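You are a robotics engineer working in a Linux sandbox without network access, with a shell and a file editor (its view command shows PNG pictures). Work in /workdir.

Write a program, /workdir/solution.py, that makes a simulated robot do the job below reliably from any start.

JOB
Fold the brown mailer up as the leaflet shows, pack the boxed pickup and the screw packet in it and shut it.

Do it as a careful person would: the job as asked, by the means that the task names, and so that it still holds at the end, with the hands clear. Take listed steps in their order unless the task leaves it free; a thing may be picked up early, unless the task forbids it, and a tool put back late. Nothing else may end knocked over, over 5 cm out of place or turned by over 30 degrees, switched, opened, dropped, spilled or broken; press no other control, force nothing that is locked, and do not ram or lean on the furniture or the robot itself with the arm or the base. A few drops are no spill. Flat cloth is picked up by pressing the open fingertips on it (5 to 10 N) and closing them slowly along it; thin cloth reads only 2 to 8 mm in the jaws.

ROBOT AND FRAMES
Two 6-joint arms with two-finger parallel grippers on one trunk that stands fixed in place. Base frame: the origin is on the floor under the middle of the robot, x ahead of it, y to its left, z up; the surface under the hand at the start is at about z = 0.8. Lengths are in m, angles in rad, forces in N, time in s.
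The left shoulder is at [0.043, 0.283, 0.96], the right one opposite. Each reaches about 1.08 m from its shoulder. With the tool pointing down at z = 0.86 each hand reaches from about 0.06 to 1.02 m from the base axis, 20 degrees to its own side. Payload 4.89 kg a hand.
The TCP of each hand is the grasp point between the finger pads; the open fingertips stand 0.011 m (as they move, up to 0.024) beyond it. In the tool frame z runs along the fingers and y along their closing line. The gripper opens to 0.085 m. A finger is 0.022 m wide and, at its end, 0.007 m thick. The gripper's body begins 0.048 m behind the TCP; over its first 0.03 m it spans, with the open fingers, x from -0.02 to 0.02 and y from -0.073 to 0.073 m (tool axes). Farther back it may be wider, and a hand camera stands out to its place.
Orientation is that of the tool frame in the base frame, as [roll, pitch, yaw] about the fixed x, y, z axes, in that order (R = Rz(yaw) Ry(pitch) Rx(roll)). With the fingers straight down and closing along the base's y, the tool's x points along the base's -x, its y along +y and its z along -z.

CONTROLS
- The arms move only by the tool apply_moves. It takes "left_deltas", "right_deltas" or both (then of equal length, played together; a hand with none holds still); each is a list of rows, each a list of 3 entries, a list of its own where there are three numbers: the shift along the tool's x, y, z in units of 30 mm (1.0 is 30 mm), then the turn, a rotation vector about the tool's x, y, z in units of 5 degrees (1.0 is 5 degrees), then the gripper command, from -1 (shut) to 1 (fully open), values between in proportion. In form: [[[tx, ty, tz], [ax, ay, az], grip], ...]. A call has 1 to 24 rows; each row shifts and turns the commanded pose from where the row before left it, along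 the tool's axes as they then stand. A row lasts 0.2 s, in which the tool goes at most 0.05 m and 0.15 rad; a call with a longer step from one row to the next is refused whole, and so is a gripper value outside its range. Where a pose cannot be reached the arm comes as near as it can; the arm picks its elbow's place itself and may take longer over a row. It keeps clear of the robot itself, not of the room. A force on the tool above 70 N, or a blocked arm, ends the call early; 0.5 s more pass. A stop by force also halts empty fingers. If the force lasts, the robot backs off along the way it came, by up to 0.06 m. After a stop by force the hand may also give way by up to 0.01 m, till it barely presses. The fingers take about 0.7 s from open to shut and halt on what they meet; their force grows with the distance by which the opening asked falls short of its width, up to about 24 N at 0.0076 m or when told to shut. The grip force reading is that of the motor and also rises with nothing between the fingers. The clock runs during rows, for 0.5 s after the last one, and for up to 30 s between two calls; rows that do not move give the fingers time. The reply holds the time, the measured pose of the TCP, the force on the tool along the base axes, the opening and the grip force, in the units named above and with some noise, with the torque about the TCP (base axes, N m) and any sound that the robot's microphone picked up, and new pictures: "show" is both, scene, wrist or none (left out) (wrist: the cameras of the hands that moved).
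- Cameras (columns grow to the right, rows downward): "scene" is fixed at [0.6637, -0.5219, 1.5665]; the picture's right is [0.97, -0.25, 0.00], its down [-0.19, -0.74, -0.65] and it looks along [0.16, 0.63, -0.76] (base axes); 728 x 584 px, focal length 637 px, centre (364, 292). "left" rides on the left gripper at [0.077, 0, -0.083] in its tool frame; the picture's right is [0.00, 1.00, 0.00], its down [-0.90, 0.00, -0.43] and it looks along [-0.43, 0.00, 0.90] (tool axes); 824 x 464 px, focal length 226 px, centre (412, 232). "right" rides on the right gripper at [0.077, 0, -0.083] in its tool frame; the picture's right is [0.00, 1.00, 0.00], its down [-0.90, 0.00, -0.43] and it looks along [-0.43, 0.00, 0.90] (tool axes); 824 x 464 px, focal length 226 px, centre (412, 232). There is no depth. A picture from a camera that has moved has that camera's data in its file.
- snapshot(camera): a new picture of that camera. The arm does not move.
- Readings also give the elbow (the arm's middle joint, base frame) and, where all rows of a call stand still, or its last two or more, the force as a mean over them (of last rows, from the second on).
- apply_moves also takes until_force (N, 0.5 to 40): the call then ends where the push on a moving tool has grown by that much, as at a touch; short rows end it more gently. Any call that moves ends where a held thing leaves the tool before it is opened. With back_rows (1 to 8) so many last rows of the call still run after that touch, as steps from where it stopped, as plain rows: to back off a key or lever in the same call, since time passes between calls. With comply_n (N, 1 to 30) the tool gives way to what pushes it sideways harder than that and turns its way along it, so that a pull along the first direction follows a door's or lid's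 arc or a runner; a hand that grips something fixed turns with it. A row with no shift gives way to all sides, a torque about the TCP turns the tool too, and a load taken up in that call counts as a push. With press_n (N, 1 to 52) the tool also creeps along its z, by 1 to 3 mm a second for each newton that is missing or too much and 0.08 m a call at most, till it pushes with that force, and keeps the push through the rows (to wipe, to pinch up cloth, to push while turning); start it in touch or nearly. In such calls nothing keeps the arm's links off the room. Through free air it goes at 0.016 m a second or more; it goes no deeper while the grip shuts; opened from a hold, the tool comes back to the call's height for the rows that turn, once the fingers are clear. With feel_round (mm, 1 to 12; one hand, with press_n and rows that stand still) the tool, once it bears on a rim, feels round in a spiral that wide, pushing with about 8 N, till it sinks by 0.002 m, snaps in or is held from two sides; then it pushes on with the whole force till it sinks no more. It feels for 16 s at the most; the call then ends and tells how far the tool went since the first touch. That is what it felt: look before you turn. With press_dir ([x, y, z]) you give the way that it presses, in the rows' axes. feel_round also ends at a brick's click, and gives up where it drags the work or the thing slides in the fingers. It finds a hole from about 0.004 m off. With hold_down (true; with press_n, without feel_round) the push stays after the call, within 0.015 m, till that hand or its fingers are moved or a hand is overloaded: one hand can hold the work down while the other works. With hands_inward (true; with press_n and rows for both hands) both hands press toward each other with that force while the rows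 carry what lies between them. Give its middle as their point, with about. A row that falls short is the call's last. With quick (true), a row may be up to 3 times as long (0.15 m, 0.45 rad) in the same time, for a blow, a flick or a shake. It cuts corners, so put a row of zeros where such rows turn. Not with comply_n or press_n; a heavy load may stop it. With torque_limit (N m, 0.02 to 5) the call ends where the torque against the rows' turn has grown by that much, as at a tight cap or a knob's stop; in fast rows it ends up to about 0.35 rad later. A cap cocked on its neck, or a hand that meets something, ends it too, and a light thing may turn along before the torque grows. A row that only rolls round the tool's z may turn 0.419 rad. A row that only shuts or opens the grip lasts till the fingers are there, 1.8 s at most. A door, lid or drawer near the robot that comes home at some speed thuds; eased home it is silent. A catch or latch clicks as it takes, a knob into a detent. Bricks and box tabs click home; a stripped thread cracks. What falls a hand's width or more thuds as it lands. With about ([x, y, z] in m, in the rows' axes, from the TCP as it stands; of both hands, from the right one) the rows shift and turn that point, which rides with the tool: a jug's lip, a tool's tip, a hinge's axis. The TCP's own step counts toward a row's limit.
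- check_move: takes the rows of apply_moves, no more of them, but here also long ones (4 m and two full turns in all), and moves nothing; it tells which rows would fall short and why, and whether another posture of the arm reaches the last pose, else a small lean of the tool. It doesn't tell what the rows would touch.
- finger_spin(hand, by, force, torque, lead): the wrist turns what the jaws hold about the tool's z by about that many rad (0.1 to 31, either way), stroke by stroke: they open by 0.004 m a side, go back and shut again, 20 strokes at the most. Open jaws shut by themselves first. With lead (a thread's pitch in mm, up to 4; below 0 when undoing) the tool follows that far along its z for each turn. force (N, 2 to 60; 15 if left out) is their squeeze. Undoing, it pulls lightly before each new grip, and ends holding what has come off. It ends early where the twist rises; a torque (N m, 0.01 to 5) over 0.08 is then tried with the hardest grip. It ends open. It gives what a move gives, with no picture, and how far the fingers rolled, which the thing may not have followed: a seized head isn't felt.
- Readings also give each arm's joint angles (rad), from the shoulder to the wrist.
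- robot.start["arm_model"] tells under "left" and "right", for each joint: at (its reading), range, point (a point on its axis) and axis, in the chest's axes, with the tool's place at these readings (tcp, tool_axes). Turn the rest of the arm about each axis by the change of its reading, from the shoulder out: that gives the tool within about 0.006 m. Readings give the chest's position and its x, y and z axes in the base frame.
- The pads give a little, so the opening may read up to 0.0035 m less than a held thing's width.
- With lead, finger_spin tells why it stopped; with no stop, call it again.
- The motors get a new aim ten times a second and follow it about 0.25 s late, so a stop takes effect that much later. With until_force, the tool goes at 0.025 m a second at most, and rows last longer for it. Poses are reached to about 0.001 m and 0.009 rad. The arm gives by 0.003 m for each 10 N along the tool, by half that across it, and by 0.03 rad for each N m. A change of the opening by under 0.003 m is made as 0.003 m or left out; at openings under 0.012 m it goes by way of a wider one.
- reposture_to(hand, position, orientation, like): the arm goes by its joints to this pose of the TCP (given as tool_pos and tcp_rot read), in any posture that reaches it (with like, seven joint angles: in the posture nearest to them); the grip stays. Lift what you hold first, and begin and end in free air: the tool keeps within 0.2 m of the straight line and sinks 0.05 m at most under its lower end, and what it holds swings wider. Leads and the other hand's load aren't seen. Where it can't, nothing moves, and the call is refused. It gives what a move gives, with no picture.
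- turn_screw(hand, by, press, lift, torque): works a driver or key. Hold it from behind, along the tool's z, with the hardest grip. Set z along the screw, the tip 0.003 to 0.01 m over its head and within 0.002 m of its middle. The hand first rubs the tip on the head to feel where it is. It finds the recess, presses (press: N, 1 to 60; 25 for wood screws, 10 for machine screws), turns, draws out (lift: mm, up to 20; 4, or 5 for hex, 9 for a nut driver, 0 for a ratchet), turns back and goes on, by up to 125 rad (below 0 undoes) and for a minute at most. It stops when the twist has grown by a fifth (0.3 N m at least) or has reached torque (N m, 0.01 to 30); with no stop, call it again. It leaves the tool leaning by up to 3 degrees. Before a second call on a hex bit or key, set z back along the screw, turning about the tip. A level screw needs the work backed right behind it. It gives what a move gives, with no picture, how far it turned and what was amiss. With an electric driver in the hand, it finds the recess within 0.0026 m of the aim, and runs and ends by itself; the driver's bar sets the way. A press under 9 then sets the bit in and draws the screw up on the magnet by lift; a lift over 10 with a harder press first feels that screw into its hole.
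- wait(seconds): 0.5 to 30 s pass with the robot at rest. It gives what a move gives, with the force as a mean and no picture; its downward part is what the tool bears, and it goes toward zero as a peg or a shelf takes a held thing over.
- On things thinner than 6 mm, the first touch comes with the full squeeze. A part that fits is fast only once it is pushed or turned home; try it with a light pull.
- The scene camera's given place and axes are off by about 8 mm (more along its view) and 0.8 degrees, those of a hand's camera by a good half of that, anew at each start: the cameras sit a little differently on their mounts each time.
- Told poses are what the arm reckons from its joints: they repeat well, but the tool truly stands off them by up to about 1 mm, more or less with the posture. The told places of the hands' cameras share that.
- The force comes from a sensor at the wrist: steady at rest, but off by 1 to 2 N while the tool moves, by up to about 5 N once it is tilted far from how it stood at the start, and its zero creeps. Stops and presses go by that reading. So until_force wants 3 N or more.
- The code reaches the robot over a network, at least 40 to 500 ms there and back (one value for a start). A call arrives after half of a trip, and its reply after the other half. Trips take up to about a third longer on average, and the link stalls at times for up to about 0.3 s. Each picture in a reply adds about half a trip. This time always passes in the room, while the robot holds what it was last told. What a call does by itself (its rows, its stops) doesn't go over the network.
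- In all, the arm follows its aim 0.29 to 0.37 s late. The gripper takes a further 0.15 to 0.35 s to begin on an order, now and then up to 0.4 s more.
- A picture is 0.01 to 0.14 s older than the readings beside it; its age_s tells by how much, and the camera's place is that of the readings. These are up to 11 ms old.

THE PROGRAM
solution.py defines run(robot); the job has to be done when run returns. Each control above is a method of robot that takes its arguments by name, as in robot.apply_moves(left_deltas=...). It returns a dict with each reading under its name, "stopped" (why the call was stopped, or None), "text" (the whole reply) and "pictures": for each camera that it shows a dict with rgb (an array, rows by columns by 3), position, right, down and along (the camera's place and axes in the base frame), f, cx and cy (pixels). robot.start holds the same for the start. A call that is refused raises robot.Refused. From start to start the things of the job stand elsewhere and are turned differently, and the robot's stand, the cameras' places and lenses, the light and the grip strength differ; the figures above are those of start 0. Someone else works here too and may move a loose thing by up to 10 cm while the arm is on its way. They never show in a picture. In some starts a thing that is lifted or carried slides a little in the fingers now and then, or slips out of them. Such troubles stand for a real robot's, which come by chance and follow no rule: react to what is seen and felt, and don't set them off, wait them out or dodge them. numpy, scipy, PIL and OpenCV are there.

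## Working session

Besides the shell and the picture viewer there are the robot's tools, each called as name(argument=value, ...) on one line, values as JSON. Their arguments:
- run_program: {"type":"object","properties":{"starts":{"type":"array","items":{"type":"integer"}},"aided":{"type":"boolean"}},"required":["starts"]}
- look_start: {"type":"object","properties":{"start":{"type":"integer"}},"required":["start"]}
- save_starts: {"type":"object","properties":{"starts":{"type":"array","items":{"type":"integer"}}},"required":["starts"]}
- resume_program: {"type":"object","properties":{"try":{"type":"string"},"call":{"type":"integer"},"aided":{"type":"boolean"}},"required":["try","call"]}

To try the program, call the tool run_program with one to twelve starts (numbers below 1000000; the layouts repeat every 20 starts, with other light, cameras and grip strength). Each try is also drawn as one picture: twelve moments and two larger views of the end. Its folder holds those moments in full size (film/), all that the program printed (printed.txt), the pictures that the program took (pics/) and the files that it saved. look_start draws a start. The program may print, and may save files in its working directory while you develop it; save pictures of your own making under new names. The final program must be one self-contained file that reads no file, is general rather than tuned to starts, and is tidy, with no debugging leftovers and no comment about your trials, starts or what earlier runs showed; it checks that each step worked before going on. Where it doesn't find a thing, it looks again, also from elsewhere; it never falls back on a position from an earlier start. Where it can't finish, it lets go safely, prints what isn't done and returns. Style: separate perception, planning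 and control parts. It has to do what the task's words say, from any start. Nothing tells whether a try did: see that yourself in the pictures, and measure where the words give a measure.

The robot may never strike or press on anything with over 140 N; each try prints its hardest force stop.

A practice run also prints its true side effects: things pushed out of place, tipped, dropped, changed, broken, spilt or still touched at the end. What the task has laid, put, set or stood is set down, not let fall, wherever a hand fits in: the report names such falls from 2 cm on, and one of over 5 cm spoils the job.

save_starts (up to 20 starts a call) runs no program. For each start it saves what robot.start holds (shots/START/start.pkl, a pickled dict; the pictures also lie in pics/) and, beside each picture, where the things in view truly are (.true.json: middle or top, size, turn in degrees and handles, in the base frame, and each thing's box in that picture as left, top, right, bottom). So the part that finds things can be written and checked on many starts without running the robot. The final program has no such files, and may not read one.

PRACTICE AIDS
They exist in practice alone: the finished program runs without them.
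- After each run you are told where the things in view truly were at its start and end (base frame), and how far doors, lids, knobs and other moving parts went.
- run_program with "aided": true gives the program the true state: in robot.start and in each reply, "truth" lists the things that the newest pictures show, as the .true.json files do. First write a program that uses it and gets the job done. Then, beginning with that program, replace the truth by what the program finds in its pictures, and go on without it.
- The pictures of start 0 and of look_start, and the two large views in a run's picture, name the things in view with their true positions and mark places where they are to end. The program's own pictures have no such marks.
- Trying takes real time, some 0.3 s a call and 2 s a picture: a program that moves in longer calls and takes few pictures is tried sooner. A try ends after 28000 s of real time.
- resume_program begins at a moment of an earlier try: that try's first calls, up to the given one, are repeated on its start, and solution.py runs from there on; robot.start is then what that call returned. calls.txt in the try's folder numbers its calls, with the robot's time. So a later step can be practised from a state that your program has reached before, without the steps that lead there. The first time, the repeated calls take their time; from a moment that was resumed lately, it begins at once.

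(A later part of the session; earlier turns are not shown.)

```bash
cd /workdir && cat src/30_perception.py
```

```text
# ---------------------------------------------------------------------------
# Perception. The card is nearly the colour of the bench, so the mailer is found
# by laying a model of its edges over the pictures of both hand cameras.
# ---------------------------------------------------------------------------

DIRECTIONS = 16


def edge_filters():
    """For each direction of a line, a filter for steps across it and one for thin stripes."""
    x, y = np.meshgrid(np.arange(-8, 9), np.arange(-8, 9))
    filters = []
    for angle in np.arange(DIRECTIONS) * np.pi / DIRECTIONS:
        along = (x * np.cos(angle) + y * np.sin(angle)) / 3.5
        across = (y * np.cos(angle) - x * np.sin(angle)) / 1.4
        bell = np.exp(-(along ** 2 + across ** 2) / 2)
        pair = [bell * (wave - np.average(wave, weights=bell))
                for wave in (np.sin(1.1 * across), np.cos(1.1 * across))]
        filters.append([(kernel / np.linalg.norm(kernel)).astype(np.float32) for kernel in pair])
    return filters


class View:
    """A picture of a hand camera. `mount` corrects its told place: a shift, then a turn."""

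    FILTERS = edge_filters()

    def __init__(self, side, picture, mount):
        self.side, self.rgb = side, np.asarray(picture["rgb"], np.uint8)
        self.focal, self.centre = picture["f"], np.array([picture["cx"], picture["cy"]]) - 0.5
        self.told = (1000 * np.array(picture["position"], float),
                     np.array([picture[key] for key in ("right", "down", "along")], float).T)
        self.remount(mount)
        value = self.rgb.max(axis=2)
        dark = cv2.erode((value < 0.42 * np.percentile(value, 70)).astype(np.uint8), np.ones((7, 7)))
        self.blind = cv2.dilate(dark, np.ones((13, 13)), borderType=cv2.BORDER_CONSTANT, borderValue=1) > 0

    def remount(self, mount):
        position, axes = self.told
        self.position, self.axes = position + axes @ mount[:3], axes @ turn(mount[3:], 1)

    @cached_property
    def edges(self):
        """How clearly, from 0 to 1, a line of each direction runs through each pixel."""
        red, green, blue = cv2.split(np.log(self.rgb.astype(np.float32) + 8))
        shades = cv2.merge([(red + green + blue) / 3, blue - (red + green) / 2])
        energy = np.sqrt([sum(cv2.filter2D(shades, -1, kernel) ** 2 for kernel in pair).sum(axis=2)
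                          for pair in self.FILTERS])
        usual = np.median(energy[:, ::4, ::4][:, ~self.blind[::4, ::4]])
        around = cv2.GaussianBlur(energy.mean(axis=0), (0, 0), 4)
        return energy / (energy + 2.5 * usual + around) * ~self.blind

    @cached_property
    def tint(self):
        """Redness, blueness and brightness, taken against those of the bench."""
        red, green, blue = cv2.split(np.log(self.rgb.astype(np.float32) + 8))
        tint = cv2.merge([red - green, blue - green, green])
        return tint - np.median(tint[~self.blind], axis=0)

    def patches(self, item):
        return cv2.inRange(self.tint, *zip(item.redness, item.blueness, (-1.15, 4)))

    def project(self, points):
        local = (points - self.position) @ self.axes
        return self.centre + self.focal * local[..., :2] / np.maximum(local[..., 2:], 1e-3)

    def on_level(self, pixels, height):
        flat = (np.asarray(pixels, float) - self.centre) / self.focal
        rays = flat @ self.axes[:, :2].T + self.axes[:, 2]
        return self.position + rays * (height - self.position[2]) / np.minimum(rays[..., 2:], -1e-3)

    def _inside(self, pixels):
        return np.clip(pixels, 0, np.array(self.blind.shape[::-1]) - 1.51)

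    def sees(self, pixels):
        index = np.rint(self._inside(pixels)).astype(int)
        return ~self.blind[index[..., 1], index[..., 0]]

    def lines(self, points, tangents):
        pixels = self.project(points)
        return pixels, self.project(points + tangents) - pixels

    def edge_at(self, pixels, runs):
        layer = np.rint(np.arctan2(runs[..., 1], runs[..., 0]) * DIRECTIONS / np.pi).astype(int) % DIRECTIONS
        (du, dv), (u, v) = np.modf(np.moveaxis(self._inside(pixels), -1, 0))
        u, v, edges = u.astype(int), v.astype(int), self.edges
        return ((edges[layer, v, u] * (1 - du) + edges[layer, v, u + 1] * du) * (1 - dv)
                + (edges[layer, v + 1, u] * (1 - du) + edges[layer, v + 1, u + 1] * du) * dv)


class Wireframe:
    """Points along the cut edges, creases and slots of the mailer, and where folding puts them."""

    SPACING = 7.0

    def __init__(self):
        self.names = list(PANELS)
        lines = [(0, (x, -9), (x, 9)) for x in (-81.2, 81.2)]
        self.borders = np.tile([0.0, 0.0, 1.0], (len(PANELS), 8, 1))
        for index, panel in enumerate(PANELS.values()):
            outline = np.array(panel.outline, float)
            for corner, (a, b) in enumerate(zip(outline, np.roll(outline, -1, axis=0))):
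                lines.append((index, a, b))
                border = np.cross([*a, 1], [*b, 1])
                self.borders[index, corner] = border * np.sign(border @ [*outline.mean(axis=0), 1])
        samples = []
        for index, a, b in lines:
            a, run = np.append(a, CARD / 2), np.append(np.subtract(b, a), 0)
            count = max(1, round(np.linalg.norm(run) / self.SPACING))
            for point in a + np.outer((np.arange(count) + 0.5) / count, run):
                samples.append((index, point, run / np.linalg.norm(run), self._neighbour(index, point)))
        self.panel, self.points, self.tangents, self.neighbour = map(np.array, zip(*samples))

    def _neighbour(self, index, point):
        """The panel beyond the crease that the point lies on, or -1 on a cut edge."""
        for other, panel in enumerate(PANELS.values()):
            hinged = self.names[index] == panel.parent or PANELS[self.names[index]].parent == self.names[other]
            if hinged and cv2.pointPolygonTest(np.float32(panel.outline), point[:2].tolist(), True) > -0.1:
                return other
        return -1

    def folded(self, mailer):
        """For each panel, the turn and the shift that take it from the flat blank to its place."""
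        placed = {"floor": (mailer.frame.axes, mailer.frame.origin)}
        for name, angle in mailer.folds.items():
            panel = PANELS[name]
            axes, shift = placed[panel.parent]
            spin = np.outer(Z, panel.flat) - np.outer(panel.flat, Z)
            bent = axes @ (np.eye(3) + np.sin(np.radians(angle)) * spin
                           + (1 - np.cos(np.radians(angle))) * spin @ spin)
            placed[name] = bent, shift + (axes - bent) @ (panel.flat * panel.hinge + Z * CARD / 2)
        return [np.array(part) for part in zip(*placed.values())]

    def edges(self, folded, eye):
        """Points and tangents; a crease shows on that face of the card which is turned to the eye."""
        axes, shifts = folded[0][self.panel], folded[1][self.panel]
        points, normals = np.einsum("nij,nj->ni", axes, self.points) + shifts, axes[:, :, 2]
        facing = np.sign(np.sum((eye - points) * normals, axis=1)) * (self.neighbour >= 0)
        return points + normals * facing[:, None] * CARD / 2, np.einsum("nij,nj->ni", axes, self.tangents)

    def showing(self, folded, eye, points):
        """How much each point should show: not at all if hidden, little on a crease that is flat."""
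        axes, shifts = folded
        ends, start = (points - shifts[:, None]) @ axes, (eye - shifts[:, None]) @ axes
        crosses = (ends[..., 2] * np.sign(start[..., 2])) < -0.5
        hits = ends + (start - ends) * ends[..., 2:] / (ends[..., 2:] - start[..., 2:] + 1e-9)
        hits[..., 2] = 1
        hidden = (crosses & (hits @ self.borders.transpose(0, 2, 1) > 0).all(axis=2)).any(axis=0)
        bend = 1 - np.sum(axes[self.panel, :, 2] * axes[self.neighbour, :, 2], axis=1)
        return np.where(self.neighbour < 0, 1.0, np.clip(2 * bend, 0, 0.7)) * ~hidden


WIREFRAME = Wireframe()


def support(mailer, views):
    """How well the pictures bear out the model's edges: in sum, and as a mean."""
    folded, strengths, weights = WIREFRAME.folded(mailer), [], []
    for view in views:
        points, tangents = WIREFRAME.edges(folded, view.position)
        pixels, runs = view.lines(points, tangents)
        strengths.append(view.edge_at(pixels, runs))
        weights.append(WIREFRAME.showing(folded, view.position, points) * view.sees(pixels)
                       * np.minimum(np.linalg.norm(runs, axis=1), 1))
    total, weight = np.sum(np.multiply(strengths, weights)), np.sum(weights)
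    return total - 0.38 * weight, total / max(weight, 40)


def settle(model, spreads, views, reaches):
    """The numbers for which `model(numbers)` lies best on the nearest edges in the pictures."""
    numbers = np.zeros(len(spreads))
    for reach in reaches:
        folded, targets = WIREFRAME.folded(model(numbers)), []
        offsets = np.arange(-reach, reach + 0.1, 0.25)
        for view in views:
            points, tangents = WIREFRAME.edges(folded, view.position)
            pixels, runs = view.lines(points, tangents)
            normals = runs[:, ::-1] * (1, -1) / (np.linalg.norm(runs, axis=1, keepdims=True) + 1e-9)
            profile = view.edge_at(pixels + offsets[:, None, None] * normals, runs)
            nearest = np.argmax(gaussian_filter1d(profile, 2, axis=0) - 0.05 * (offsets[:, None] / reach) ** 2, axis=0)
            weights = (WIREFRAME.showing(folded, view.position, points) * (abs(offsets[nearest]) < reach)
                       * np.clip(profile.max(axis=0) - 0.35, 0, 0.3))
            targets.append((pixels + offsets[nearest, None] * normals, normals, np.sqrt(weights)))

        def misfits(trial):
            folded = WIREFRAME.folded(model(trial))
            parts = [trial / spreads]
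            for view, (pixels, normals, weights) in zip(views, targets):
                gap = np.sum((view.project(WIREFRAME.edges(folded, view.position)[0]) - pixels) * normals, axis=1)
                parts.append(2 * weights * gap / (1 + (3 * gap / reach) ** 2) ** 0.35)
            return np.concatenate(parts)

        numbers = least_squares(misfits, numbers, x_scale=spreads, max_nfev=6).x
    return numbers


def search_places(mailer, views, reach, most_twist):
    """The two likeliest places of the mailer within `reach` of where it was, judged by its level edges."""
    cell, folded = 2.5, WIREFRAME.folded(mailer)
    points, tangents = WIREFRAME.edges(folded, views[0].position)
    showing = np.array([WIREFRAME.showing(folded, view.position, points) > 0.5 for view in views])
    used = np.flatnonzero(showing.any(axis=0) & (abs(tangents[:, 2]) < 0.2))
    arms = points[used] - mailer.frame.origin
    steps, margin = int(reach / cell), int(np.linalg.norm(arms[:, :2], axis=1).max() / cell) + 2
    axis = np.arange(-steps - margin, steps + margin + 1) * cell
    grid = mailer.frame.origin + axis[:, None, None] * X + axis[None, :, None] * Y

    @lru_cache(maxsize=None)
    def evidence(height, heading, seen_by):
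        total = np.zeros(grid.shape[:2], np.float32)
        for view in compress(views, seen_by):
            pixels, runs = view.lines(grid + height * Z, turn(Z, heading)[:, 0])
            total += (view.edge_at(pixels, runs) - 0.25) * view.sees(pixels)
        return total

    found = []
    for twist in range(-most_twist, most_twist + 1, 2):
        votes = np.zeros((2 * steps + 1,) * 2, np.float32)
        for index, (x, y, z) in zip(used, arms @ turn(Z, twist).T):
            heading = np.degrees(np.arctan2(tangents[index, 1], tangents[index, 0])) + twist
            layer = evidence(2 * round(z / 2), round(heading / 10) * 10 % 180, tuple(showing[:, index]))
            votes += layer[margin + round(x / cell):, margin + round(y / cell):][:len(votes), :len(votes)]
        best = np.unravel_index(votes.argmax(), votes.shape)
        found.append((votes[best], twist, grid[best[0] + margin, best[1] + margin]))
    places = []
    for _, twist, origin in sorted(found, key=lambda entry: -entry[0]):
        frame = Frame(origin, wrapped(mailer.frame.yaw + twist))
        if not any(frame.near(other, 12, 6) for other in places):
            places.append(frame)
    return [mailer._replace(frame=frame) for frame in places[:2]]


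def fit_mailer(mailer, views, loose=()):
    def model(change):
        folds = {name: mailer.folds[name] + by for name, by in zip(loose, change[3:])}
        return refolded(mailer, folds)._replace(frame=mailer.frame.moved(*change[:3]))

    return model(settle(model, np.array([8, 8, 4] + [6] * len(loose)), views, (4, 2.5, 1.5)))


def scan_folds(mailer, views, loose):
    """Swing each loose panel through its range; it takes clear edges to move one far."""
    for name, (low, high) in loose.items():
        angles = np.arange(low, high, 2.0)
        doubt = 1.5 * len(views) * np.minimum(((angles - mailer.folds[name]) / 25) ** 2, 1)
        trials = [refolded(mailer, {name: angle}) for angle in angles]
        mailer = trials[np.argmax([support(trial, views)[0] for trial in trials] - doubt)]
    return mailer


def find_mailer(guesses, views, reach, twist, loose=()):
    """Of several guesses at its folds, the mailer that the pictures bear out best."""
    fits = [fit_mailer(place, views) for guess in guesses for place in search_places(guess, views, reach, twist)]
    if loose:
        fits = [fit_mailer(scan_folds(fit, views, loose), views, loose) for fit in fits]
    return max(fits, key=lambda fit: support(fit, views)[0])


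def shows(mailer, views):
    return support(mailer, views)[1] > 0.5


def track_mailer(before, hoped, views):
    """The mailer after a step that may or may not have done what was hoped, or None."""
    worked = [name for name in FLAT if hoped.folds[name] != before.folds[name]]
    guesses = [hoped] + [refolded(hoped, side_folds(side, SPRUNG)) for side in HAND if f"{HAND[side]} wall top" in worked]
    guesses += [before] if worked or not before.frame.near(hoped.frame, 20, 5) else []
    swaying = [name for name in ("front wall", "back wall", "lid", "tuck flap") if abs(hoped.folds[name]) > 10]
    loose = {name: np.sort([before.folds[name], hoped.folds[name]]) + (-22, 18)
             for name in FLAT if name in worked + swaying}
    for reach, twist in ((45, 12), (160, 60)):
        found = find_mailer(guesses, views, reach, twist, loose)
        if shows(found, views):
            return found
    return None


def has_moved(mailer, view):
    here, best = fit_mailer(mailer, [view]), find_mailer([mailer], [view], 120, 30)
    return support(best, [view])[0] > max(support(here, [view])[0], 0) + 8 and not best.frame.near(mailer.frame, 9, 4)


def find_blank(views):
    """Before the cameras are calibrated their views don't agree, so each is searched alone."""
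    guess = Mailer(Frame((680, 0, BENCH_HEIGHT), 0), FLAT)
    fits = [(find_mailer([guess], [view], 340, 180), view) for view in views]
    return max(fits, key=lambda fit: support(fit[0], fit[1:])[0])[0]


def calibrate(blank, views):
    """The errors of the cameras' mounts, and the blank's place, on which all views of it agree."""
    def model(numbers):
        for view in views:
            view.remount(numbers[:6] if view.side == LEFT else numbers[6:12])
        return blank._replace(frame=Frame(blank.frame.origin + numbers[12:15], blank.frame.yaw + numbers[15]))

    def pixels(mailers):
        return np.ravel([view.project(mailer.frame.to_base(WIREFRAME.points[WIREFRAME.panel == 0][::8]))
                         for mailer, view in zip(mailers, views)])

    spreads = np.array([5, 5, 5, 1, 1, 1] * 2 + [15, 15, 10, 4])
    seen = pixels([find_mailer([blank], [view], 45, 6) for view in views])
    rough = least_squares(lambda trial: np.append(trial / spreads, (pixels([model(trial)] * len(views)) - seen) / 4),
                          0 * spreads, x_scale=spreads, loss="soft_l1").x
    numbers = rough + settle(lambda change: model(rough + change), spreads, views, (6, 4, 3, 2, 1.5))
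    return {LEFT: numbers[:6], RIGHT: numbers[6:12]}, model(numbers)


def find_bench(views, height):
    """The bench's front edge, or None: the one line before the robot that all views see at its height."""
    yaws, distances = np.arange(-120, -60, 0.4), np.arange(150, 560, 1.5)
    grid = distances[:, None, None] * Y + np.arange(-260, 261, 10)[:, None] * X
    faintness = 0
    for view in views:
        clarity = []
        for yaw in yaws:
            frame = Frame(height * Z, yaw)
            pixels, runs = view.lines(frame.to_base(grid), frame.axes[:, 0])
            clarity.append((view.edge_at(pixels, runs).sum(axis=1) + 2) / (view.sees(pixels).sum(axis=1) + 8))
        faintness = faintness + 2 / (clarity + maximum_filter(clarity, 3)) / len(views)
    row, column = np.unravel_index(np.argmin(faintness), faintness.shape)
    return Frame(height * Z, yaws[row]).moved(y=distances[column]) if faintness.min() < 2.7 else None


def beyond_outline(item, frame, view, pixels):
    """How far each pixel lies outside the outline that the item would have at this place."""
    corners = np.array([(x, y, z) for x in (-0.5, 0.5) for y in (-0.5, 0.5) for z in (0, 1)]) * item.size
    sides = ConvexHull(view.project(frame.to_base(corners))).equations
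    return (sides[:, :2] @ pixels.T + sides[:, 2:]).max(axis=0)


def fit_item(item, view, likeness, near):
    """How clearly the item stands out at the place near here that fits best, and that place."""
    size = view.focal * item.size[0] / np.linalg.norm(near - view.position)
    pixels = np.argwhere(np.ones_like(likeness))[:, ::-1]
    pixels = pixels[np.linalg.norm(pixels - view.project(near), axis=1) < size]
    values = likeness[pixels[:, 1], pixels[:, 0]]

    def frame(place):
        return Frame(near + (*place[:2], 0), place[2])

    def misfit(place):
        return -values @ np.clip(0.5 - beyond_outline(item, frame(place), view, pixels) / 2, 0, 1)

    start = min((yaw * Z for yaw in range(0, 180, 10)), key=misfit)
    best = frame(minimize(misfit, start, method="Nelder-Mead",
                          options={"initial_simplex": start + 5 * np.eye(4, 3), "maxfev": 90}).x)
    outside = beyond_outline(item, best, view, pixels)
    within, around = values[outside < -0.5], values[(outside > 2) & (outside < 4 + size / 10)]
    return (within.sum() / (len(within) + 5) - np.maximum(around, 0).sum() / (len(around) + 5)), best


def spot_item(item, view, height):
    """A fit for each whole patch of the item's colour that is about its size and not far off."""
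    coloured = cv2.morphologyEx(view.patches(item), cv2.MORPH_CLOSE, np.ones((3, 3)))
    unlike_bench = np.clip(10 * np.linalg.norm(view.tint * (1, 1, 0.2), axis=2) - 2.2, -1, 0.6)
    count, labels = cv2.connectedComponents(coloured)
    for label in np.setdiff1d(range(1, count), np.concatenate([labels[0], labels[-1], labels[:, 0], labels[:, -1]])):
        pixels = np.argwhere(labels == label)[:, ::-1]
        near, *beside = view.on_level(pixels.mean(axis=0) + np.eye(3, 2, -1), height + item.size[2] / 2)
        share = len(pixels) * np.linalg.norm(np.cross(*(beside - near))) / (item.size[0] * item.size[1])
        if 0.25 < share < 2.5 and np.hypot(*near[:2]) < 1150 and np.linalg.norm(near - view.position) < 750:
            yield fit_item(item, view, np.where(coloured, 1.0, unlike_bench), np.array([*near[:2], height]))


def lies_in(item, box, view):
    """Whether the item's colour shows low down between the walls of the box."""
    pixels = np.argwhere(view.patches(item))[:, ::-1]
    points = box.from_base(view.on_level(pixels, box.origin[2] + 28))
    return np.all(abs(points[:, :2]) < (HALF_LENGTH, HALF_WIDTH), axis=1).sum() > 80


class Eyes:
    """Takes pictures with the hand cameras and keeps what is known of their mounts."""

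    def __init__(self, robot):
        self.robot = robot
        self.mounts = {side: np.zeros(6) for side in HAND}

    def view(self, side):
        return View(side, self.robot.snapshot(camera=HAND[side])["pictures"][HAND[side]], self.mounts[side])

    def views(self):
        return [self.view(side) for side in HAND]
```

```bash
cd /workdir && cat src/50_job.py
```

```text
Step = namedtuple("Step", "name do done")
ATTEMPTS = 4
HOLDING_FORCE = 21


class Job:
    """The steps of the leaflet. Each is done from a fresh look and checked by the next."""

    def __init__(self, robot):
        self.arms, self.eyes = Arms(robot), Eyes(robot)
        self.shoulders = {side: 1000 * np.array(robot.start["arm_model"][name]["point"][1], float)
                          for side, name in HAND.items()}
        self.level = BENCH_HEIGHT
        self.bench = self.mailer = self.last_seen = None
        self.packed = []

    def frame(self, side=RIGHT):
        return Frame((*self.mailer.frame.origin[:2], self.level), self.mailer.frame.yaw, side)

    def ahead(self, side):
        return Frame(self.level * Z, -90, side)

    def fold(self, name):
        return self.mailer.folds[name]

    def expect(self, folds):
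        self.mailer = refolded(self.mailer, folds)

    def expect_at(self, place):
        self.mailer = self.mailer._replace(frame=Frame((*place.origin[:2], self.mailer.frame.origin[2]), place.yaw))

    # Looking

    def travel(self, goals):
        """Up, across above everything that is being folded, and down to the goals."""
        self.arms.move_both({side: [raised(pose, max(0, self.level + 245 - pose.position[2]))
                                    for pose in (self.arms.told[side], goal)] + [goal]
                             for side, goal in goals.items()})

    def views_from(self, frame, stations):
        views = []
        for point, lean, opening in stations:
            self.travel({side: frame.seen_from(side).pose(point, attitude(*lean), opening) for side in HAND})
            views += self.eyes.views()
        return views

    def over_mailer(self, nearest, farthest, offset=0.0):
        x, y, _ = self.frame().moved(*HUB).origin
        return Frame((np.clip(x + offset, nearest, farthest), np.clip(y, -150, 150), self.level), -90)

    def survey(self):
        """Find the blank, calibrate the cameras on it, and find the edge of the bench."""
        for x, y in ((0, 0), (50, 40), (-50, -30), (0, 80)):
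            wide = self.views_from(self.ahead(RIGHT).moved(x, y), SURVEY_STATIONS)
            self.mailer = find_blank(wide[-2:])
            close = self.views_from(self.over_mailer(430, 760), CALIBRATION_STATIONS)
            mounts, blank = calibrate(self.mailer, close)
            if not all(shows(blank, close[first:first + 2]) for first in range(0, len(close), 2)):
                continue
            for view in wide:
                view.remount(mounts[view.side])
            self.eyes.mounts, self.mailer, self.last_seen = mounts, blank, blank
            # The pictures give the bench's height to a few mm; where they agree, the told one is finer.
            height = blank.frame.origin[2]
            self.level = BENCH_HEIGHT if abs(height - BENCH_HEIGHT) < 5 else height
            self.bench = find_bench(wide[:-2], height)
            if self.bench:
                return
        raise Trouble("the blank or the edge of the bench isn't to be seen")

    def look(self):
        for offset in (0, 100, -100):
            stand = self.over_mailer(400, 690, offset)
            views = self.views_from(stand, look_stations(stand))
            found = track_mailer(self.last_seen, self.mailer, views)
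            if found:
                self.mailer = self.last_seen = found
                self.packed = [item for item in (PICKUP, SCREWS)
                               if all(lies_in(item, found.frame, view) for view in views[-2:])]
                return
        raise Trouble("the mailer isn't to be seen")

    def glance(self, side):
        if has_moved(self.mailer, self.eyes.view(side)):
            raise Trouble("the mailer isn't where it was")

    def spot(self, item, near=None):
        fits = [fit for fit in spot_item(item, self.eyes.view(item.hand), self.level)
                if fit[0] > 0.7 or (near and fit[0] > 0.6 and fit[1].near(near, 20, 360))]
        return max(fits, key=lambda fit: fit[0])[1] if fits else None

    def find(self, item):
        for point, lean, opening in ITEM_STATIONS:
            self.travel({item.hand: self.ahead(item.hand).pose(point, attitude(*lean), opening)})
            place = self.spot(item)
            if place:
                return place
        raise Trouble(f"the {item.name} isn't to be seen")

    # Ways of handling card

    def bear_down(self, poses, force):
        """The arms give, each by its own amount: aim below the poses till they push with the force."""
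        arms = self.arms
        arms.move_both({side: raised(pose, 6) for side, pose in poses.items()}, STEADY)
        free = {side: arms.force(side)[2] for side in poses}
        depth, lack = dict.fromkeys(poses, force / 3), dict.fromkeys(poses, 1.0)
        for _ in range(5):
            depth = {side: min(depth[side] * np.clip(lack[side], 0.4, 3) ** 0.8, 26) for side in poses}
            arms.move_both({side: [raised(pose, -depth[side])] * 3 for side, pose in poses.items()}, CREEP)
            lack = {side: force / max(arms.force(side)[2] - free[side], 1) for side in poses}
            if all(0.8 < share < 1.2 for share in lack.values()):
                break
        return depth

    def drag(self, paths, force):
        """Press shut fingertips on what lies under the paths' beginnings and draw it along them."""
        depth = self.bear_down({side: path[0] for side, path in paths.items()}, force)
        self.arms.move_both({side: [raised(pose, -depth[side]) for pose in paths[side][1:]] for side in paths}, STEADY)
        self.arms.move_both({side: raised(paths[side][-1], 25) for side in paths}, STEADY)

    def hold_down(self, side, x, y, lean=(28, 0, 0)):
        pose = holding_pose(self.frame(side), x, y, lean)
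        self.arms.move(side, [raised(pose, 130), raised(pose, 80)])
        self.glance(-side)
        self.bear_down({side: pose}, HOLDING_FORCE)

    def lift_off(self, side):
        self.arms.shift(side, 110 * Z, STEADY)

    def pinch(self, side, pose, far=50, farther=120):
        self.arms.move(side, [drawn_back(pose, farther), drawn_back(pose, far)])
        if not self.arms.holding:
            self.glance(-side)
        self.arms.move(side, pose, STEADY)
        self.arms.grip(side, 0)
        self.arms.holding[side] = None

    def pinch_front(self, side):
        self.pinch(side, drawn_back(front_pinch(self.frame(side), self.fold("front wall"), 30), 1))

    def unpinch(self, side, far=90):
        del self.arms.holding[side]
        self.arms.grip(side, 25)
        self.arms.back_out(side, far)

    def push(self, side, path, back_to, pace=SLOW, dwell=0):
        """Fold along the path, let the crease set, then let the panel spring back against the finger."""
        self.arms.move(side, path[0], STEADY)
        self.arms.move(side, path, pace)
        if dwell:
            self.arms.rest(dwell)
        self.arms.move(side, path[back_to:][::-1], STEADY)

    def set_down(self, side, lowest):
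        """Lower a held item until it bears on something, and let go of it."""
        grasp = self.arms.holding.pop(side)
        self.arms.move(side, lowest, CREEP, feel=3.5)
        self.arms.shift(side, 1.5 * Z)
        self.arms.grip(side, grasp.width + 4)
        self.arms.shift(side, 60 * Z, STEADY)

    def let_go(self):
        """Leave whatever the hands are at, gently: first the working hand, then the holding one."""
        arms = self.arms
        for side in sorted(HAND, key=lambda hand: hand in arms.holding):
            pose = arms.told[side]
            with suppress(Trouble):
                if arms.holding.get(side) and arms.measured(side).opening > pose.opening + 3:
                    self.set_down(side, raised(pose, self.level + tip_reach(pose.opening) + 3 - pose.position[2]))
                elif pose.position[2] < self.level + 200:
                    arms.holding.pop(side, None)
                    arms.grip(side, max(pose.opening, 25))
                    arms.back_out(side, 70)
        arms.holding.clear()

    # The steps

    def slide_to_edge(self):
        for _ in range(12):
            stroke = next_slide(self.frame(), self.bench)
            if stroke is None:
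                return
            start, end = stroke
            paths = {side: slide_path(start, end, side) for side in HAND}
            self.arms.move_both({side: raised(path[0], 60) for side, path in paths.items()})
            self.glance(RIGHT)
            self.drag(paths, 10)
            self.expect_at(Frame(end.origin, self.frame().yaw + end.yaw - start.yaw).moved(-HUB[0], -HUB[1]))
            self.look()
        raise Trouble("the blank doesn't slide to the edge of the bench")

    def lift_front(self):
        self.slide_to_edge()
        path = hook_front_path(self.frame())
        self.hold_down(LEFT, 15, 3, (28, 6, 0))
        self.arms.move(RIGHT, [raised(path[0], 120), raised(path[0], 35)])
        if self.arms.move(RIGHT, path[0], SLOW, feel=6):
            self.bench = self.bench.moved(y=-15)
            raise Trouble("the front wall doesn't overhang the bench")
        self.arms.move(RIGHT, path[1:], SLOW)
        self.lift_off(LEFT)
        self.expect({"front wall": 47})

    def crease_front(self):
        path = crease_front_path(self.frame())
        self.hold_down(LEFT, 15, 32, (28, 14, 0))
        self.expect({"front wall": 88, "left front ear": -18, "right front ear": -18})
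        self.arms.move(RIGHT, [raised(path[0], 110), raised(path[0], 45)])
        self.push(RIGHT, path, 0, dwell=12)
        self.lift_off(LEFT)

    def carry(self, place):
        front = self.fold("front wall")
        self.pinch_front(LEFT)
        self.arms.move(LEFT, front_pinch(self.frame(LEFT), front, lift=2), SLOW)
        self.expect_at(place)
        self.arms.move(LEFT, [front_pinch(self.frame(LEFT), front, lift=lift) for lift in (2, 0)], STEADY)
        self.unpinch(LEFT)

    def lift_back(self):
        """Tilt the blank by its front wall, get a finger under the lid, and swing that up."""
        arms, frame, front = self.arms, self.frame(LEFT), self.fold("front wall")
        under, up = lift_back_paths(self.frame())
        hold = holding_pose(frame, 35, -24, (0, -12, -90))
        self.pinch_front(LEFT)
        self.expect({"back wall": 43})
        arms.move(LEFT, front_pinch(frame, front, lift=2), SLOW)
        arms.move(LEFT, [front_pinch(frame, front - 14 * third, lift=2 + 2.7 * third) for third in (1, 2, 3)], SLOW)
        arms.move(RIGHT, [raised(under[0], 130), raised(under[0], 30)])
        arms.move(RIGHT, under, STEADY)
        arms.move(LEFT, [front_pinch(frame, front - 25, lift=5), front_pinch(frame, front - 8)], SLOW)
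        self.unpinch(LEFT, 50)
        arms.move(LEFT, [raised(hold, 130), raised(hold, 80)])
        self.bear_down({LEFT: hold}, HOLDING_FORCE)
        self.push(RIGHT, up, 4, BRISK)
        arms.shift(RIGHT, self.frame().axes @ (60, 20, 0))
        arms.move(RIGHT, lookout(self.frame()))
        self.lift_off(LEFT)

    def crease_back(self):
        path = crease_back_path(self.frame(), self.fold("back wall"))
        self.hold_down(LEFT, 165, 0)
        self.expect({"back wall": 86, "left back ear": -10, "right back ear": -10})
        self.arms.move(RIGHT, [self.frame().pose((60, 150, 260), attitude(12, 0, -90)), raised(path[0], 60)])
        self.push(RIGHT, path, 4, BRISK, dwell=14)
        self.arms.back_out(RIGHT, 70)
        self.lift_off(LEFT)

    def open_ears(self, side):
        return [end for end, name in END.items() if self.fold(f"{HAND[side]} {name} ear") < 68]

    def fold_ears(self, side):
        self.hold_down(-side, 40, -6, (22, -1, 0))
        for end in self.open_ears(side):
            path = ear_path(self.frame(side), end, self.fold(END[end] + " wall"))
            self.expect({f"{HAND[side]} {END[end]} ear": 84})
            self.arms.move(side, [raised(drawn_back(path[0], 60), 60), drawn_back(path[0], 60)])
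            self.push(side, path, 12)
            self.arms.back_out(side, 80)
        self.lift_off(-side)

    def lift_side(self, side):
        """Tip the mailer by its front wall, get a finger under the side flap, and swing that up."""
        arms, other, front = self.arms, self.frame(-side), self.fold("front wall")
        under, up = lift_side_paths(self.frame(side))
        sag = 0 if self.locked(-side) else 18
        self.pinch_front(-side)
        self.expect({HAND[side] + " outer wall": 42})
        arms.move(-side, [front_pinch(other, front - sag / 2, lift=15, roll=4),
                          front_pinch(other, front - sag, lift=30 + sag / 3, roll=8)], SLOW)
        arms.move(side, under[:2])
        arms.move(side, under[2:], STEADY)
        arms.move(-side, [front_pinch(other, front), front_pinch(other, 89 + sag / 2, lift=-2)], SLOW)
        self.push(side, up, 3)
        arms.back_out(side, 60)
        self.unpinch(-side, 70)

    def locked(self, side):
        outer, top, inner = map(self.fold, side_folds(side, LOCKED))
        return outer > 80 and top + inner > 155

    def roll_side(self, side):
        """The tab only finds its slot while the front and back walls stand square."""
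        arms, frame = self.arms, self.frame(side)
        curled = self.fold(HAND[side] + " inner wall") > 25
        over, down = roll_again_paths(frame) if curled else roll_paths(frame)
        square = stand_back_path(frame, 50, min(self.fold("back wall"), 82), 100)
        self.pinch_front(-side)
        self.expect({**side_folds(side, LOCKED), "front wall": 88, "back wall": 88})
        arms.move(-side, front_pinch(self.frame(-side), 90, lift=-2), SLOW)
        self.travel({side: raised(square[0], 25)})
        self.push(side, square, 1, STEADY)
        self.travel({side: lookout(frame)})
        arms.move(side, [raised(over[0], 70)] * 2)
        arms.move(side, over[0], STEADY)
        arms.move(side, over, SLOW)
        arms.clicked = False
        arms.move(side, down, CREEP)
        self.lock_tab(side)
        self.unpinch(-side)

    def lock_tab(self, side):
        """Stroke the double wall downward until its tab clicks home; then seat it."""
        arms, frame = self.arms, self.frame(side)
        for opening in (9.8, 9.0, 10.6, 8.4, 10.2, 9.4, 8.0, 7.0):
            arms.move(side, [astride(frame, 76, 15, 16)] + [astride(frame, 80, 19, opening)] * 3, SLOW)
            if arms.measured(side).opening > 25:
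                arms.grip(side, 70)
                raise Trouble("the inner wall is jammed")
            arms.move(side, [astride(frame, 80, 4, opening)] * 4, Pace(1.5, 1))
            if arms.clicked:
                break
        arms.move(side, [astride(frame, 72, 9, 25)] * 3)
        arms.back_out(side, 80)
        if arms.clicked:
            top = frame.pose((80, -20, 62), attitude(0, -6, 0))
            arms.move(side, [raised(top, 25)] * 4)
            arms.move(side, raised(top, -6), CREEP)
            arms.move(side, raised(top, 25), STEADY)

    def bend_lid_back(self):
        """The lid has to lean back to leave room for the packing hand."""
        path = bend_lid_path(self.frame(LEFT))
        self.pinch_front(RIGHT)
        self.expect({"lid": -30})
        self.arms.move(LEFT, [raised(self.arms.told[LEFT], 60), raised(path[0], 70)])
        self.push(LEFT, path, 4, BRISK)
        self.unpinch(RIGHT)

    def draw_nearer(self, item, place):
        path = draw_nearer_path(item, place, self.shoulders[item.hand])
        self.arms.move(item.hand, [drawn_back(path[0], 120), raised(path[0], 40)])
        self.drag({item.hand: path}, 6)

    def reach_for(self, item):
        """Come down over an item in stages, and begin again whenever it is seen elsewhere."""
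        side, place = item.hand, None
        for _ in range(6):
            place = place or self.find(item)
            grasp = plan_grasp(item, place, self.shoulders[side])
            if not self.arms.reaches(side, raised(grasp.pose, 70)):
                self.draw_nearer(item, place)
                place = None
                continue
            self.arms.move(side, grasp.hover)
            aimed, place = place, self.spot(item, place)
            if not (place and place.alike(aimed, 15, 10)):
                continue
            self.arms.move(side, raised(plan_grasp(item, place, self.shoulders[side]).pose, 40))
            aimed, place = place, self.spot(item, place)
            if place and place.alike(aimed, 6, 5):
                return plan_grasp(item, place, self.shoulders[side])
            self.arms.move(side, grasp.hover)
        raise Trouble(f"the {item.name} can't be reached")

    def pack(self, item):
        arms, side = self.arms, item.hand
        grasp = self.reach_for(item)
        way = way_into_box(self.frame(side), grasp)
        arms.move(side, grasp.pose, STEADY)
        arms.grip(side, way[0].opening)
        if abs(arms.measured(side).opening - grasp.width) > 6:
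            arms.grip(side, grasp.pose.opening)
            raise Trouble(f"the {item.name} isn't between the fingers")
        arms.holding[side] = grasp
        arms.shift(side, 40 * Z, STEADY)
        arms.move(side, way[:1], CARRYING)
        self.glance(-side)
        arms.move(side, way[1:-1], CARRYING)
        arms.move(side, raised(way[-1], 36), STEADY)
        self.set_down(side, way[-1])

    def fold_wing(self, side, dwell):
        """A wing has to stay square by itself to pass the side wall; the longer held, the more it sets."""
        name, path = HAND[side] + " lid wing", wing_path(self.frame(side), self.fold("lid"))
        if self.fold(name) > 70:
            dwell = np.clip((89 - self.fold(name)) / 3, 0.5, 4)
        self.expect({name: 89})
        self.arms.move(side, [drawn_back(path[0], 60), drawn_back(path[0], 30)])
        self.push(side, path, 11, dwell=dwell)
        self.arms.back_out(side, 50)

    def fold_right_wing(self):
        self.pinch(LEFT, lid_pinch(self.frame(LEFT), self.fold("lid")), 85, 115)
        self.fold_wing(RIGHT, 0.5)
        self.unpinch(LEFT)

    def fold_tuck(self):
        path = tuck_path(self.frame(), self.fold("lid"))
        self.pinch(LEFT, lid_pinch(self.frame(LEFT), self.fold("lid")), 85, 115)
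        self.expect({"tuck flap": 66})
        self.travel({RIGHT: raised(path[0], 55)})
        self.push(RIGHT, path + path[-1:] * 8, 9)
        self.arms.shift(RIGHT, 40 * Z, STEADY)
        self.unpinch(LEFT)

    def fold_left_wing(self):
        pose = tuck_pinch(self.frame(), self.fold("lid"), self.fold("tuck flap"))
        self.travel({RIGHT: drawn_back(pose, 75)})
        self.pinch(RIGHT, pose, 45, 75)
        self.arms.shift(RIGHT, -2 * Z)
        self.fold_wing(LEFT, 0.9)
        self.arms.shift(RIGHT, 2 * Z)
        self.unpinch(RIGHT, 55)

    def swing_lid_in(self):
        """Catching a lid that leans forward would push the box away, so then the other hand backs it."""
        side, lid = RIGHT if wrapped(self.frame().yaw) < -86 else LEFT, min(self.fold("lid"), 60)
        catch, swing, press = shut_paths(self.frame(side), lid)
        self.travel({side: raised(catch[0], 40)})
        self.glance(-side)
        if lid > 8:
            self.arms.move(-side, drawn_back(backstop(self.frame(-side)), 170))
            self.arms.move(-side, backstop(self.frame(-side)), STEADY)
        self.expect({"lid": 87, "tuck flap": 92})
        self.arms.move(side, catch + swing, SLOW)
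        self.arms.move(side, press, CREEP, feel=18)
        self.arms.shift(side, 40 * Z, SLOW)
        if lid > 8:
            self.arms.back_out(-side, 100)

    def tucked_in(self):
        return self.fold("lid") + self.fold("tuck flap") > 166

    def shut_lid(self):
        if not self.tucked_in():
            self.swing_lid_in()
            self.look()
        if not self.tucked_in():
            raise Trouble("the tuck flap isn't inside the front wall")
        path = press_home_path(self.frame(), self.fold("lid"))
        self.arms.move(RIGHT, raised(path[0], 40))
        self.glance(LEFT)
        self.expect({"lid": 90, "tuck flap": 90})
        self.arms.move(RIGHT, path[0], STEADY)
        self.arms.move(RIGHT, path, CREEP, feel=25)
        self.lift_off(RIGHT)

    def steps(self):
        def folding(name, do, panel, low, high=180):
            return Step(name, do, lambda: low < self.fold(panel) < high)

        def placing(name, distance, deepest):
            place = work_place(self.bench, distance, deepest)
            return Step(name, partial(self.carry, place), lambda: self.frame().near(place, 25, 5))

        yield folding("lift the front wall", self.lift_front, "front wall", 28)
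        yield folding("stand the front wall up", self.crease_front, "front wall", 74)
        yield placing("draw the blank in from the edge", 450, 190)
        yield folding("lift the back wall", self.lift_back, "back wall", 28)
        yield folding("stand the back wall up", self.crease_back, "back wall", 74)
        yield placing("bring the mailer between the hands", 510, 290)
        for side, hand in HAND.items():
            yield Step(f"fold the {hand} ears in", partial(self.fold_ears, side),
                       lambda side=side: not self.open_ears(side))
        for side, hand in HAND.items():
            yield folding(f"lift the {hand} side wall", partial(self.lift_side, side), f"{hand} outer wall", 32)
            yield Step(f"lock the {hand} side wall", partial(self.roll_side, side), partial(self.locked, side))
        yield placing("set the box straight", 510, 290)
        yield folding("lean the lid back", self.bend_lid_back, "lid", -90, -18)
        for item in (PICKUP, SCREWS):
            yield Step(f"pack the {item.name}", partial(self.pack, item), lambda item=item: item in self.packed)
        yield folding("fold the lid's right wing", self.fold_right_wing, "right lid wing", 85.5)
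        yield folding("fold the tuck flap", self.fold_tuck, "tuck flap", 50)
        yield folding("fold the lid's left wing", self.fold_left_wing, "left lid wing", 85.5)
        yield Step("shut the lid", self.shut_lid, lambda: self.fold("lid") > 85 and self.tucked_in())

    def carry_out(self, step):
        for _ in range(ATTEMPTS):
            if step.done():
                return
            try:
                step.do()
            except Trouble as trouble:
                print(f"While trying to {step.name}: {trouble}")
                self.let_go()
            self.look()
        if not step.done():
            raise Trouble(f"{ATTEMPTS} attempts to {step.name} failed")


def run(robot):
    job, steps = Job(robot), []
    try:
        job.survey()
        steps = list(job.steps())
        while steps:
            job.carry_out(steps[0])
            del steps[0]
        print("The mailer is folded, packed and shut.")
    except (Trouble, robot.Refused) as trouble:
        job.let_go()
        print(f"Stopped: {trouble}. Not done: {', '.join(step.name for step in steps) or 'the whole job'}.")
```

```bash
cd /workdir && cat src/10_geometry.py src/20_mailer.py; cat dev/pt.py; cat dev/mk.py
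```

```text
"""Fold the brown mailer, pack the boxed pickup and the screw packet in it, and shut it.

Lengths are in mm and angles in degrees throughout.
"""
import re
from collections import namedtuple
from contextlib import suppress
from functools import cached_property, lru_cache, partial
from itertools import compress

import cv2
import numpy as np
from scipy.ndimage import gaussian_filter1d, maximum_filter
from scipy.optimize import least_squares, minimize
from scipy.spatial import ConvexHull
from scipy.spatial.transform import Rotation

# ---------------------------------------------------------------------------
# Geometry
# ---------------------------------------------------------------------------

RIGHT, LEFT = 1, -1
HAND = {RIGHT: "right", LEFT: "left"}
X, Y, Z = np.eye(3)

BENCH_HEIGHT = 800.0
CARD = 3.0
PAD_HALF_WIDTH = 11.0
PAD_THICKNESS = 7.5
FULLY_OPEN = 85.0

Pose = namedtuple("Pose", "position axes opening")


def turn(axis, degrees):
    return Rotation.from_rotvec(np.asarray(axis, float) * np.radians(degrees)).as_matrix()


def wrapped(degrees):
    return (degrees + 180) % 360 - 180


def tip_reach(opening):
    """How far the fingertips stand beyond the TCP; they swing on a link as they close."""
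    return np.sqrt(57.5 ** 2 - (opening / 2 - 5.7) ** 2) - 33.0


def attitude(outward=0.0, backward=0.0, camera=-90.0):
    """Tool axes: fingers down, camera toward a heading, then leant to +x and to +y."""
    upright = turn(Z, camera) @ np.diag([1.0, -1.0, -1.0])
    return turn(X, -backward) @ turn(Y, outward) @ upright


class Frame:
    """A level frame on the bench. Seen from the left side, its x is mirrored."""

    def __init__(self, origin, yaw, side=RIGHT):
        self.origin, self.yaw, self.side = np.array(origin, float), float(yaw), side
        self.axes = turn(Z, yaw) @ np.diag([side, 1.0, 1.0])

    def seen_from(self, side):
        return Frame(self.origin, self.yaw, side)

    def moved(self, x=0.0, y=0.0, yaw=0.0):
        return Frame(self.to_base((x, y, 0)), self.yaw + yaw, self.side)

    def near(self, other, mm, degrees):
        return np.linalg.norm(self.origin - other.origin) < mm and abs(wrapped(self.yaw - other.yaw)) < degrees

    def alike(self, other, mm, degrees):
        """Near, for a thing that looks the same after half a turn."""
        return self.near(other, mm, degrees) or self.near(other.moved(yaw=180), mm, degrees)

    def to_base(self, points):
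        return self.origin + np.asarray(points, float) @ self.axes.T

    def from_base(self, points):
        return (np.asarray(points, float) - self.origin) @ self.axes

    def pose(self, point, axes, opening=0.0, at=(0, 0, 0)):
        """The pose that brings `at` (tool axes, from between the fingertips) to the point."""
        tcp = np.asarray(point, float) - axes @ (np.asarray(at, float) + Z * tip_reach(opening))
        return Pose(self.to_base(tcp), self.axes @ axes @ np.diag([1.0, self.side, 1.0]), opening)

# ---------------------------------------------------------------------------
# The things of the job, in mm. The mailer's frame lies under the middle of its
# floor, with x along its length and y toward the lid.
# ---------------------------------------------------------------------------

FRONT, BACK = -1, 1
END = {FRONT: "front", BACK: "back"}
HALF_LENGTH, HALF_WIDTH, WALL = 88.0, 46.5, 59.0

Panel = namedtuple("Panel", "parent hinge flat outline")
Mailer = namedtuple("Mailer", "frame folds")
Item = namedtuple("Item", "name size redness blueness hand")

PICKUP = Item("boxed pickup", (92.0, 36.0, 18.0), (-4.0, -0.5), (-0.1, 0.45), LEFT)
SCREWS = Item("screw packet", (60.0, 40.0, 16.0), (-0.25, 0.35), (-4.0, -0.48), RIGHT)


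def rectangle(x0, x1, y0, y1):
    return [(x0, y0), (x1, y0), (x1, y1), (x0, y1)]


def cut_blank():
    """The panels of the flat blank; each follows the one that it is hinged to."""
    rim, nose = HALF_WIDTH + WALL, 195.0
    tuck = [(72.5, nose), (72, 228), (67, 241), (55, 247)]
    ear = np.array([(85, 49.5), (123, 49.5), (127, 54), (127, 87), (103, 102), (85, 103.5)])
    wing = [(77, 107.5), (89, 110), (102, 118), (115, 130), (127, 146), (127, 171), (77, 189.5)]
    panels = {
        "floor": Panel(None, 0.0, Y, rectangle(-HALF_LENGTH, HALF_LENGTH, -HALF_WIDTH, HALF_WIDTH)),
        "front wall": Panel("floor", HALF_WIDTH, -Y, rectangle(-85, 85, -rim, -HALF_WIDTH)),
        "back wall": Panel("floor", HALF_WIDTH, Y, rectangle(-85, 85, HALF_WIDTH, rim)),
        "lid": Panel("back wall", rim, Y, rectangle(-77, 77, rim, nose)),
        "tuck flap": Panel("lid", nose, Y, tuck + [(-x, y) for x, y in tuck[::-1]])}
    for side, hand in HAND.items():
        for name, parent, hinge, outline in (
                ("front ear", "front wall", 85.0, ear * (1, -1)),
                ("back ear", "back wall", 85.0, ear),
                ("outer wall", "floor", HALF_LENGTH, rectangle(HALF_LENGTH, 147.2, -47.5, 47.5)),
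                ("wall top", hand + " outer wall", 147.2, rectangle(147.2, 154, -44, 44)),
                ("inner wall", hand + " wall top", 154.0, [(154, -44), (211.5, -41), (211.5, 41), (154, 44)]),
                ("lid wing", "lid", 77.0, wing)):
            panels[f"{hand} {name}"] = Panel(parent, hinge, side * X, np.multiply(outline, (side, 1)))
    return panels


PANELS = cut_blank()
FLAT = {name: 0.0 for name, panel in PANELS.items() if panel.parent}
LOCKED, SPRUNG = (89.5, 82.0, 97.5), (51.0, 42.0, 66.0)


def refolded(mailer, folds):
    return mailer._replace(folds={**mailer.folds, **folds})


def side_folds(side, angles):
    return {f"{HAND[side]} {name}": angle for name, angle in zip(("outer wall", "wall top", "inner wall"), angles)}

"""helpers for offline perception tests: exec(open('dev/pt.py').read())"""
import sys,glob,pickle,time,os,json; sys.path.insert(0,'/workdir/dev')
for f in sorted(glob.glob('/workdir/src/[1-3]*.py')): exec(compile(open(f).read(),f,'exec'))
from lay import layout
np.set_printoptions(precision=1,suppress=True,linewidth=200); cv2.setNumThreads(1)
SIDE={'left':LEFT,'right':RIGHT}; ZERO={h:np.zeros(6) for h in HAND}
def shots(run): return pickle.load(open(f'/workdir/runs/{run}/shots.pkl','rb'))
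def view(s,mounts=ZERO):
    p=dict(s['picture']); p['rgb']=cv2.imdecode(p['rgb'],1)[:,:,::-1].copy(); h=SIDE[s['camera']]; return View(h,p,mounts[h])
def start_views(i):
    s=pickle.load(open(f'/workdir/shots/{i}/start.pkl','rb')); return [View(h,s['pictures'][n],np.zeros(6)) for h,n in HAND.items()]
def tframe(t): return Frame([t['centre'][0]*1e3,t['centre'][1]*1e3,800],t['yaw'])
def truth(ss):
    T={}
    for s in ss: T.update(s['truth'])
    return T
def fine_frame(T):
    """mailer frame refined by the pivots of floor-hinged panels"""
    f=tframe(T['brown mailer']); A=[(0,0)]; B=[T['brown mailer']['centre'][:2]]
    for n,p in PANELS.items():
        t=T.get('brown mailer '+n)
        if t and p.parent=='floor': A.append(p.flat[:2]*p.hinge); B.append(t['pivot'][:2])
    A=np.c_[A,np.zeros(len(A))]; B=np.array(B)*1e3
    return f.moved(*least_squares(lambda q:np.r_[(f.moved(*q).to_base(A)[:,:2]-B).ravel(),q[2]],np.zeros(3)).x)
def guess(s): g=s['guess']; return Mailer(Frame(g[0],g[1]),{k:g[2][k] for k in FLAT})
def err(f,t): return np.r_[t.from_base(f.origin)[:2],wrapped(f.yaw-t.yaw)]
def short(n): return ''.join(w[0] for w in n.split())
def draw(m,v,k=3,pad=25):
    F=WIREFRAME.folded(m); P,T=WIREFRAME.edges(F,v.position); w=WIREFRAME.showing(F,v.position,P); uv=v.project(P)
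    im=cv2.resize((255*(v.rgb[:,:,::-1]/255)**.8).astype('u1'),None,fx=k,fy=k,interpolation=cv2.INTER_CUBIC)
    for p in uv[w>.2]: cv2.circle(im,tuple(np.rint(((p+.5)*k-.5)*16).astype(int)),16,(0,255,0),-1,cv2.LINE_AA,4)
    a=np.maximum(uv.min(0)-pad,0).astype(int)*k; b=(uv.max(0)+pad).astype(int)*k; return im[a[1]:b[1],a[0]:b[0]]
def tile(ims,out='/workdir/view/p.jpg',cols=2):
    H=max(i.shape[0] for i in ims); W=max(i.shape[1] for i in ims); S=np.zeros((-(-len(ims)//cols)*H,cols*W,3),'u1')
    for k,i in enumerate(ims): S[k//cols*H:k//cols*H+i.shape[0],k%cols*W:k%cols*W+i.shape[1]]=i if i.ndim==3 else i[...,None]
    cv2.imwrite(out,S,[1,90])
def calib(S,show=True):
    E=[s for s in S if s['tag']=='edge'][2:10]; V=[view(s) for s in E]; T=fine_frame(truth(E)); m=find_blank(V[:2])
    M,c=calibrate(m,V)
    if show: print('before',err(m.frame,T),'after',err(c.frame,T),'z %.1f'%c.frame.origin[2],M[LEFT],M[RIGHT],np.array([100*support(c,[v])[1] for v in V]).round())
    return M,c.frame.origin[2]
"""mk.py first last [try] [+extra.py]  |  mk.py final"""
import sys,glob,pickle
a=sys.argv[1:]; t=''.join(open(f).read() for f in sorted(glob.glob('src/[1-5]*.py'))); S=None
if a!=['final']:
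    t+=''.join(open(f).read() for f in ['dev/aid.py']+[x[1:] for x in a if x[0]=='+']); a=[x for x in a if x[0]!='+']
    if len(a)>2:
        g={}; exec(t,g); names=g['NAMES']; S=pickle.load(open(f'runs/{a[2]}/states.pkl','rb'))[names[names.index(a[0])-1]]; print('resume call',S['n'])
    t+=f'\ndef run(robot):\n    dev_run(robot,{a[0]!r},{a[1]!r},{S!r})\n'
open('solution.py','w').write(t)
```

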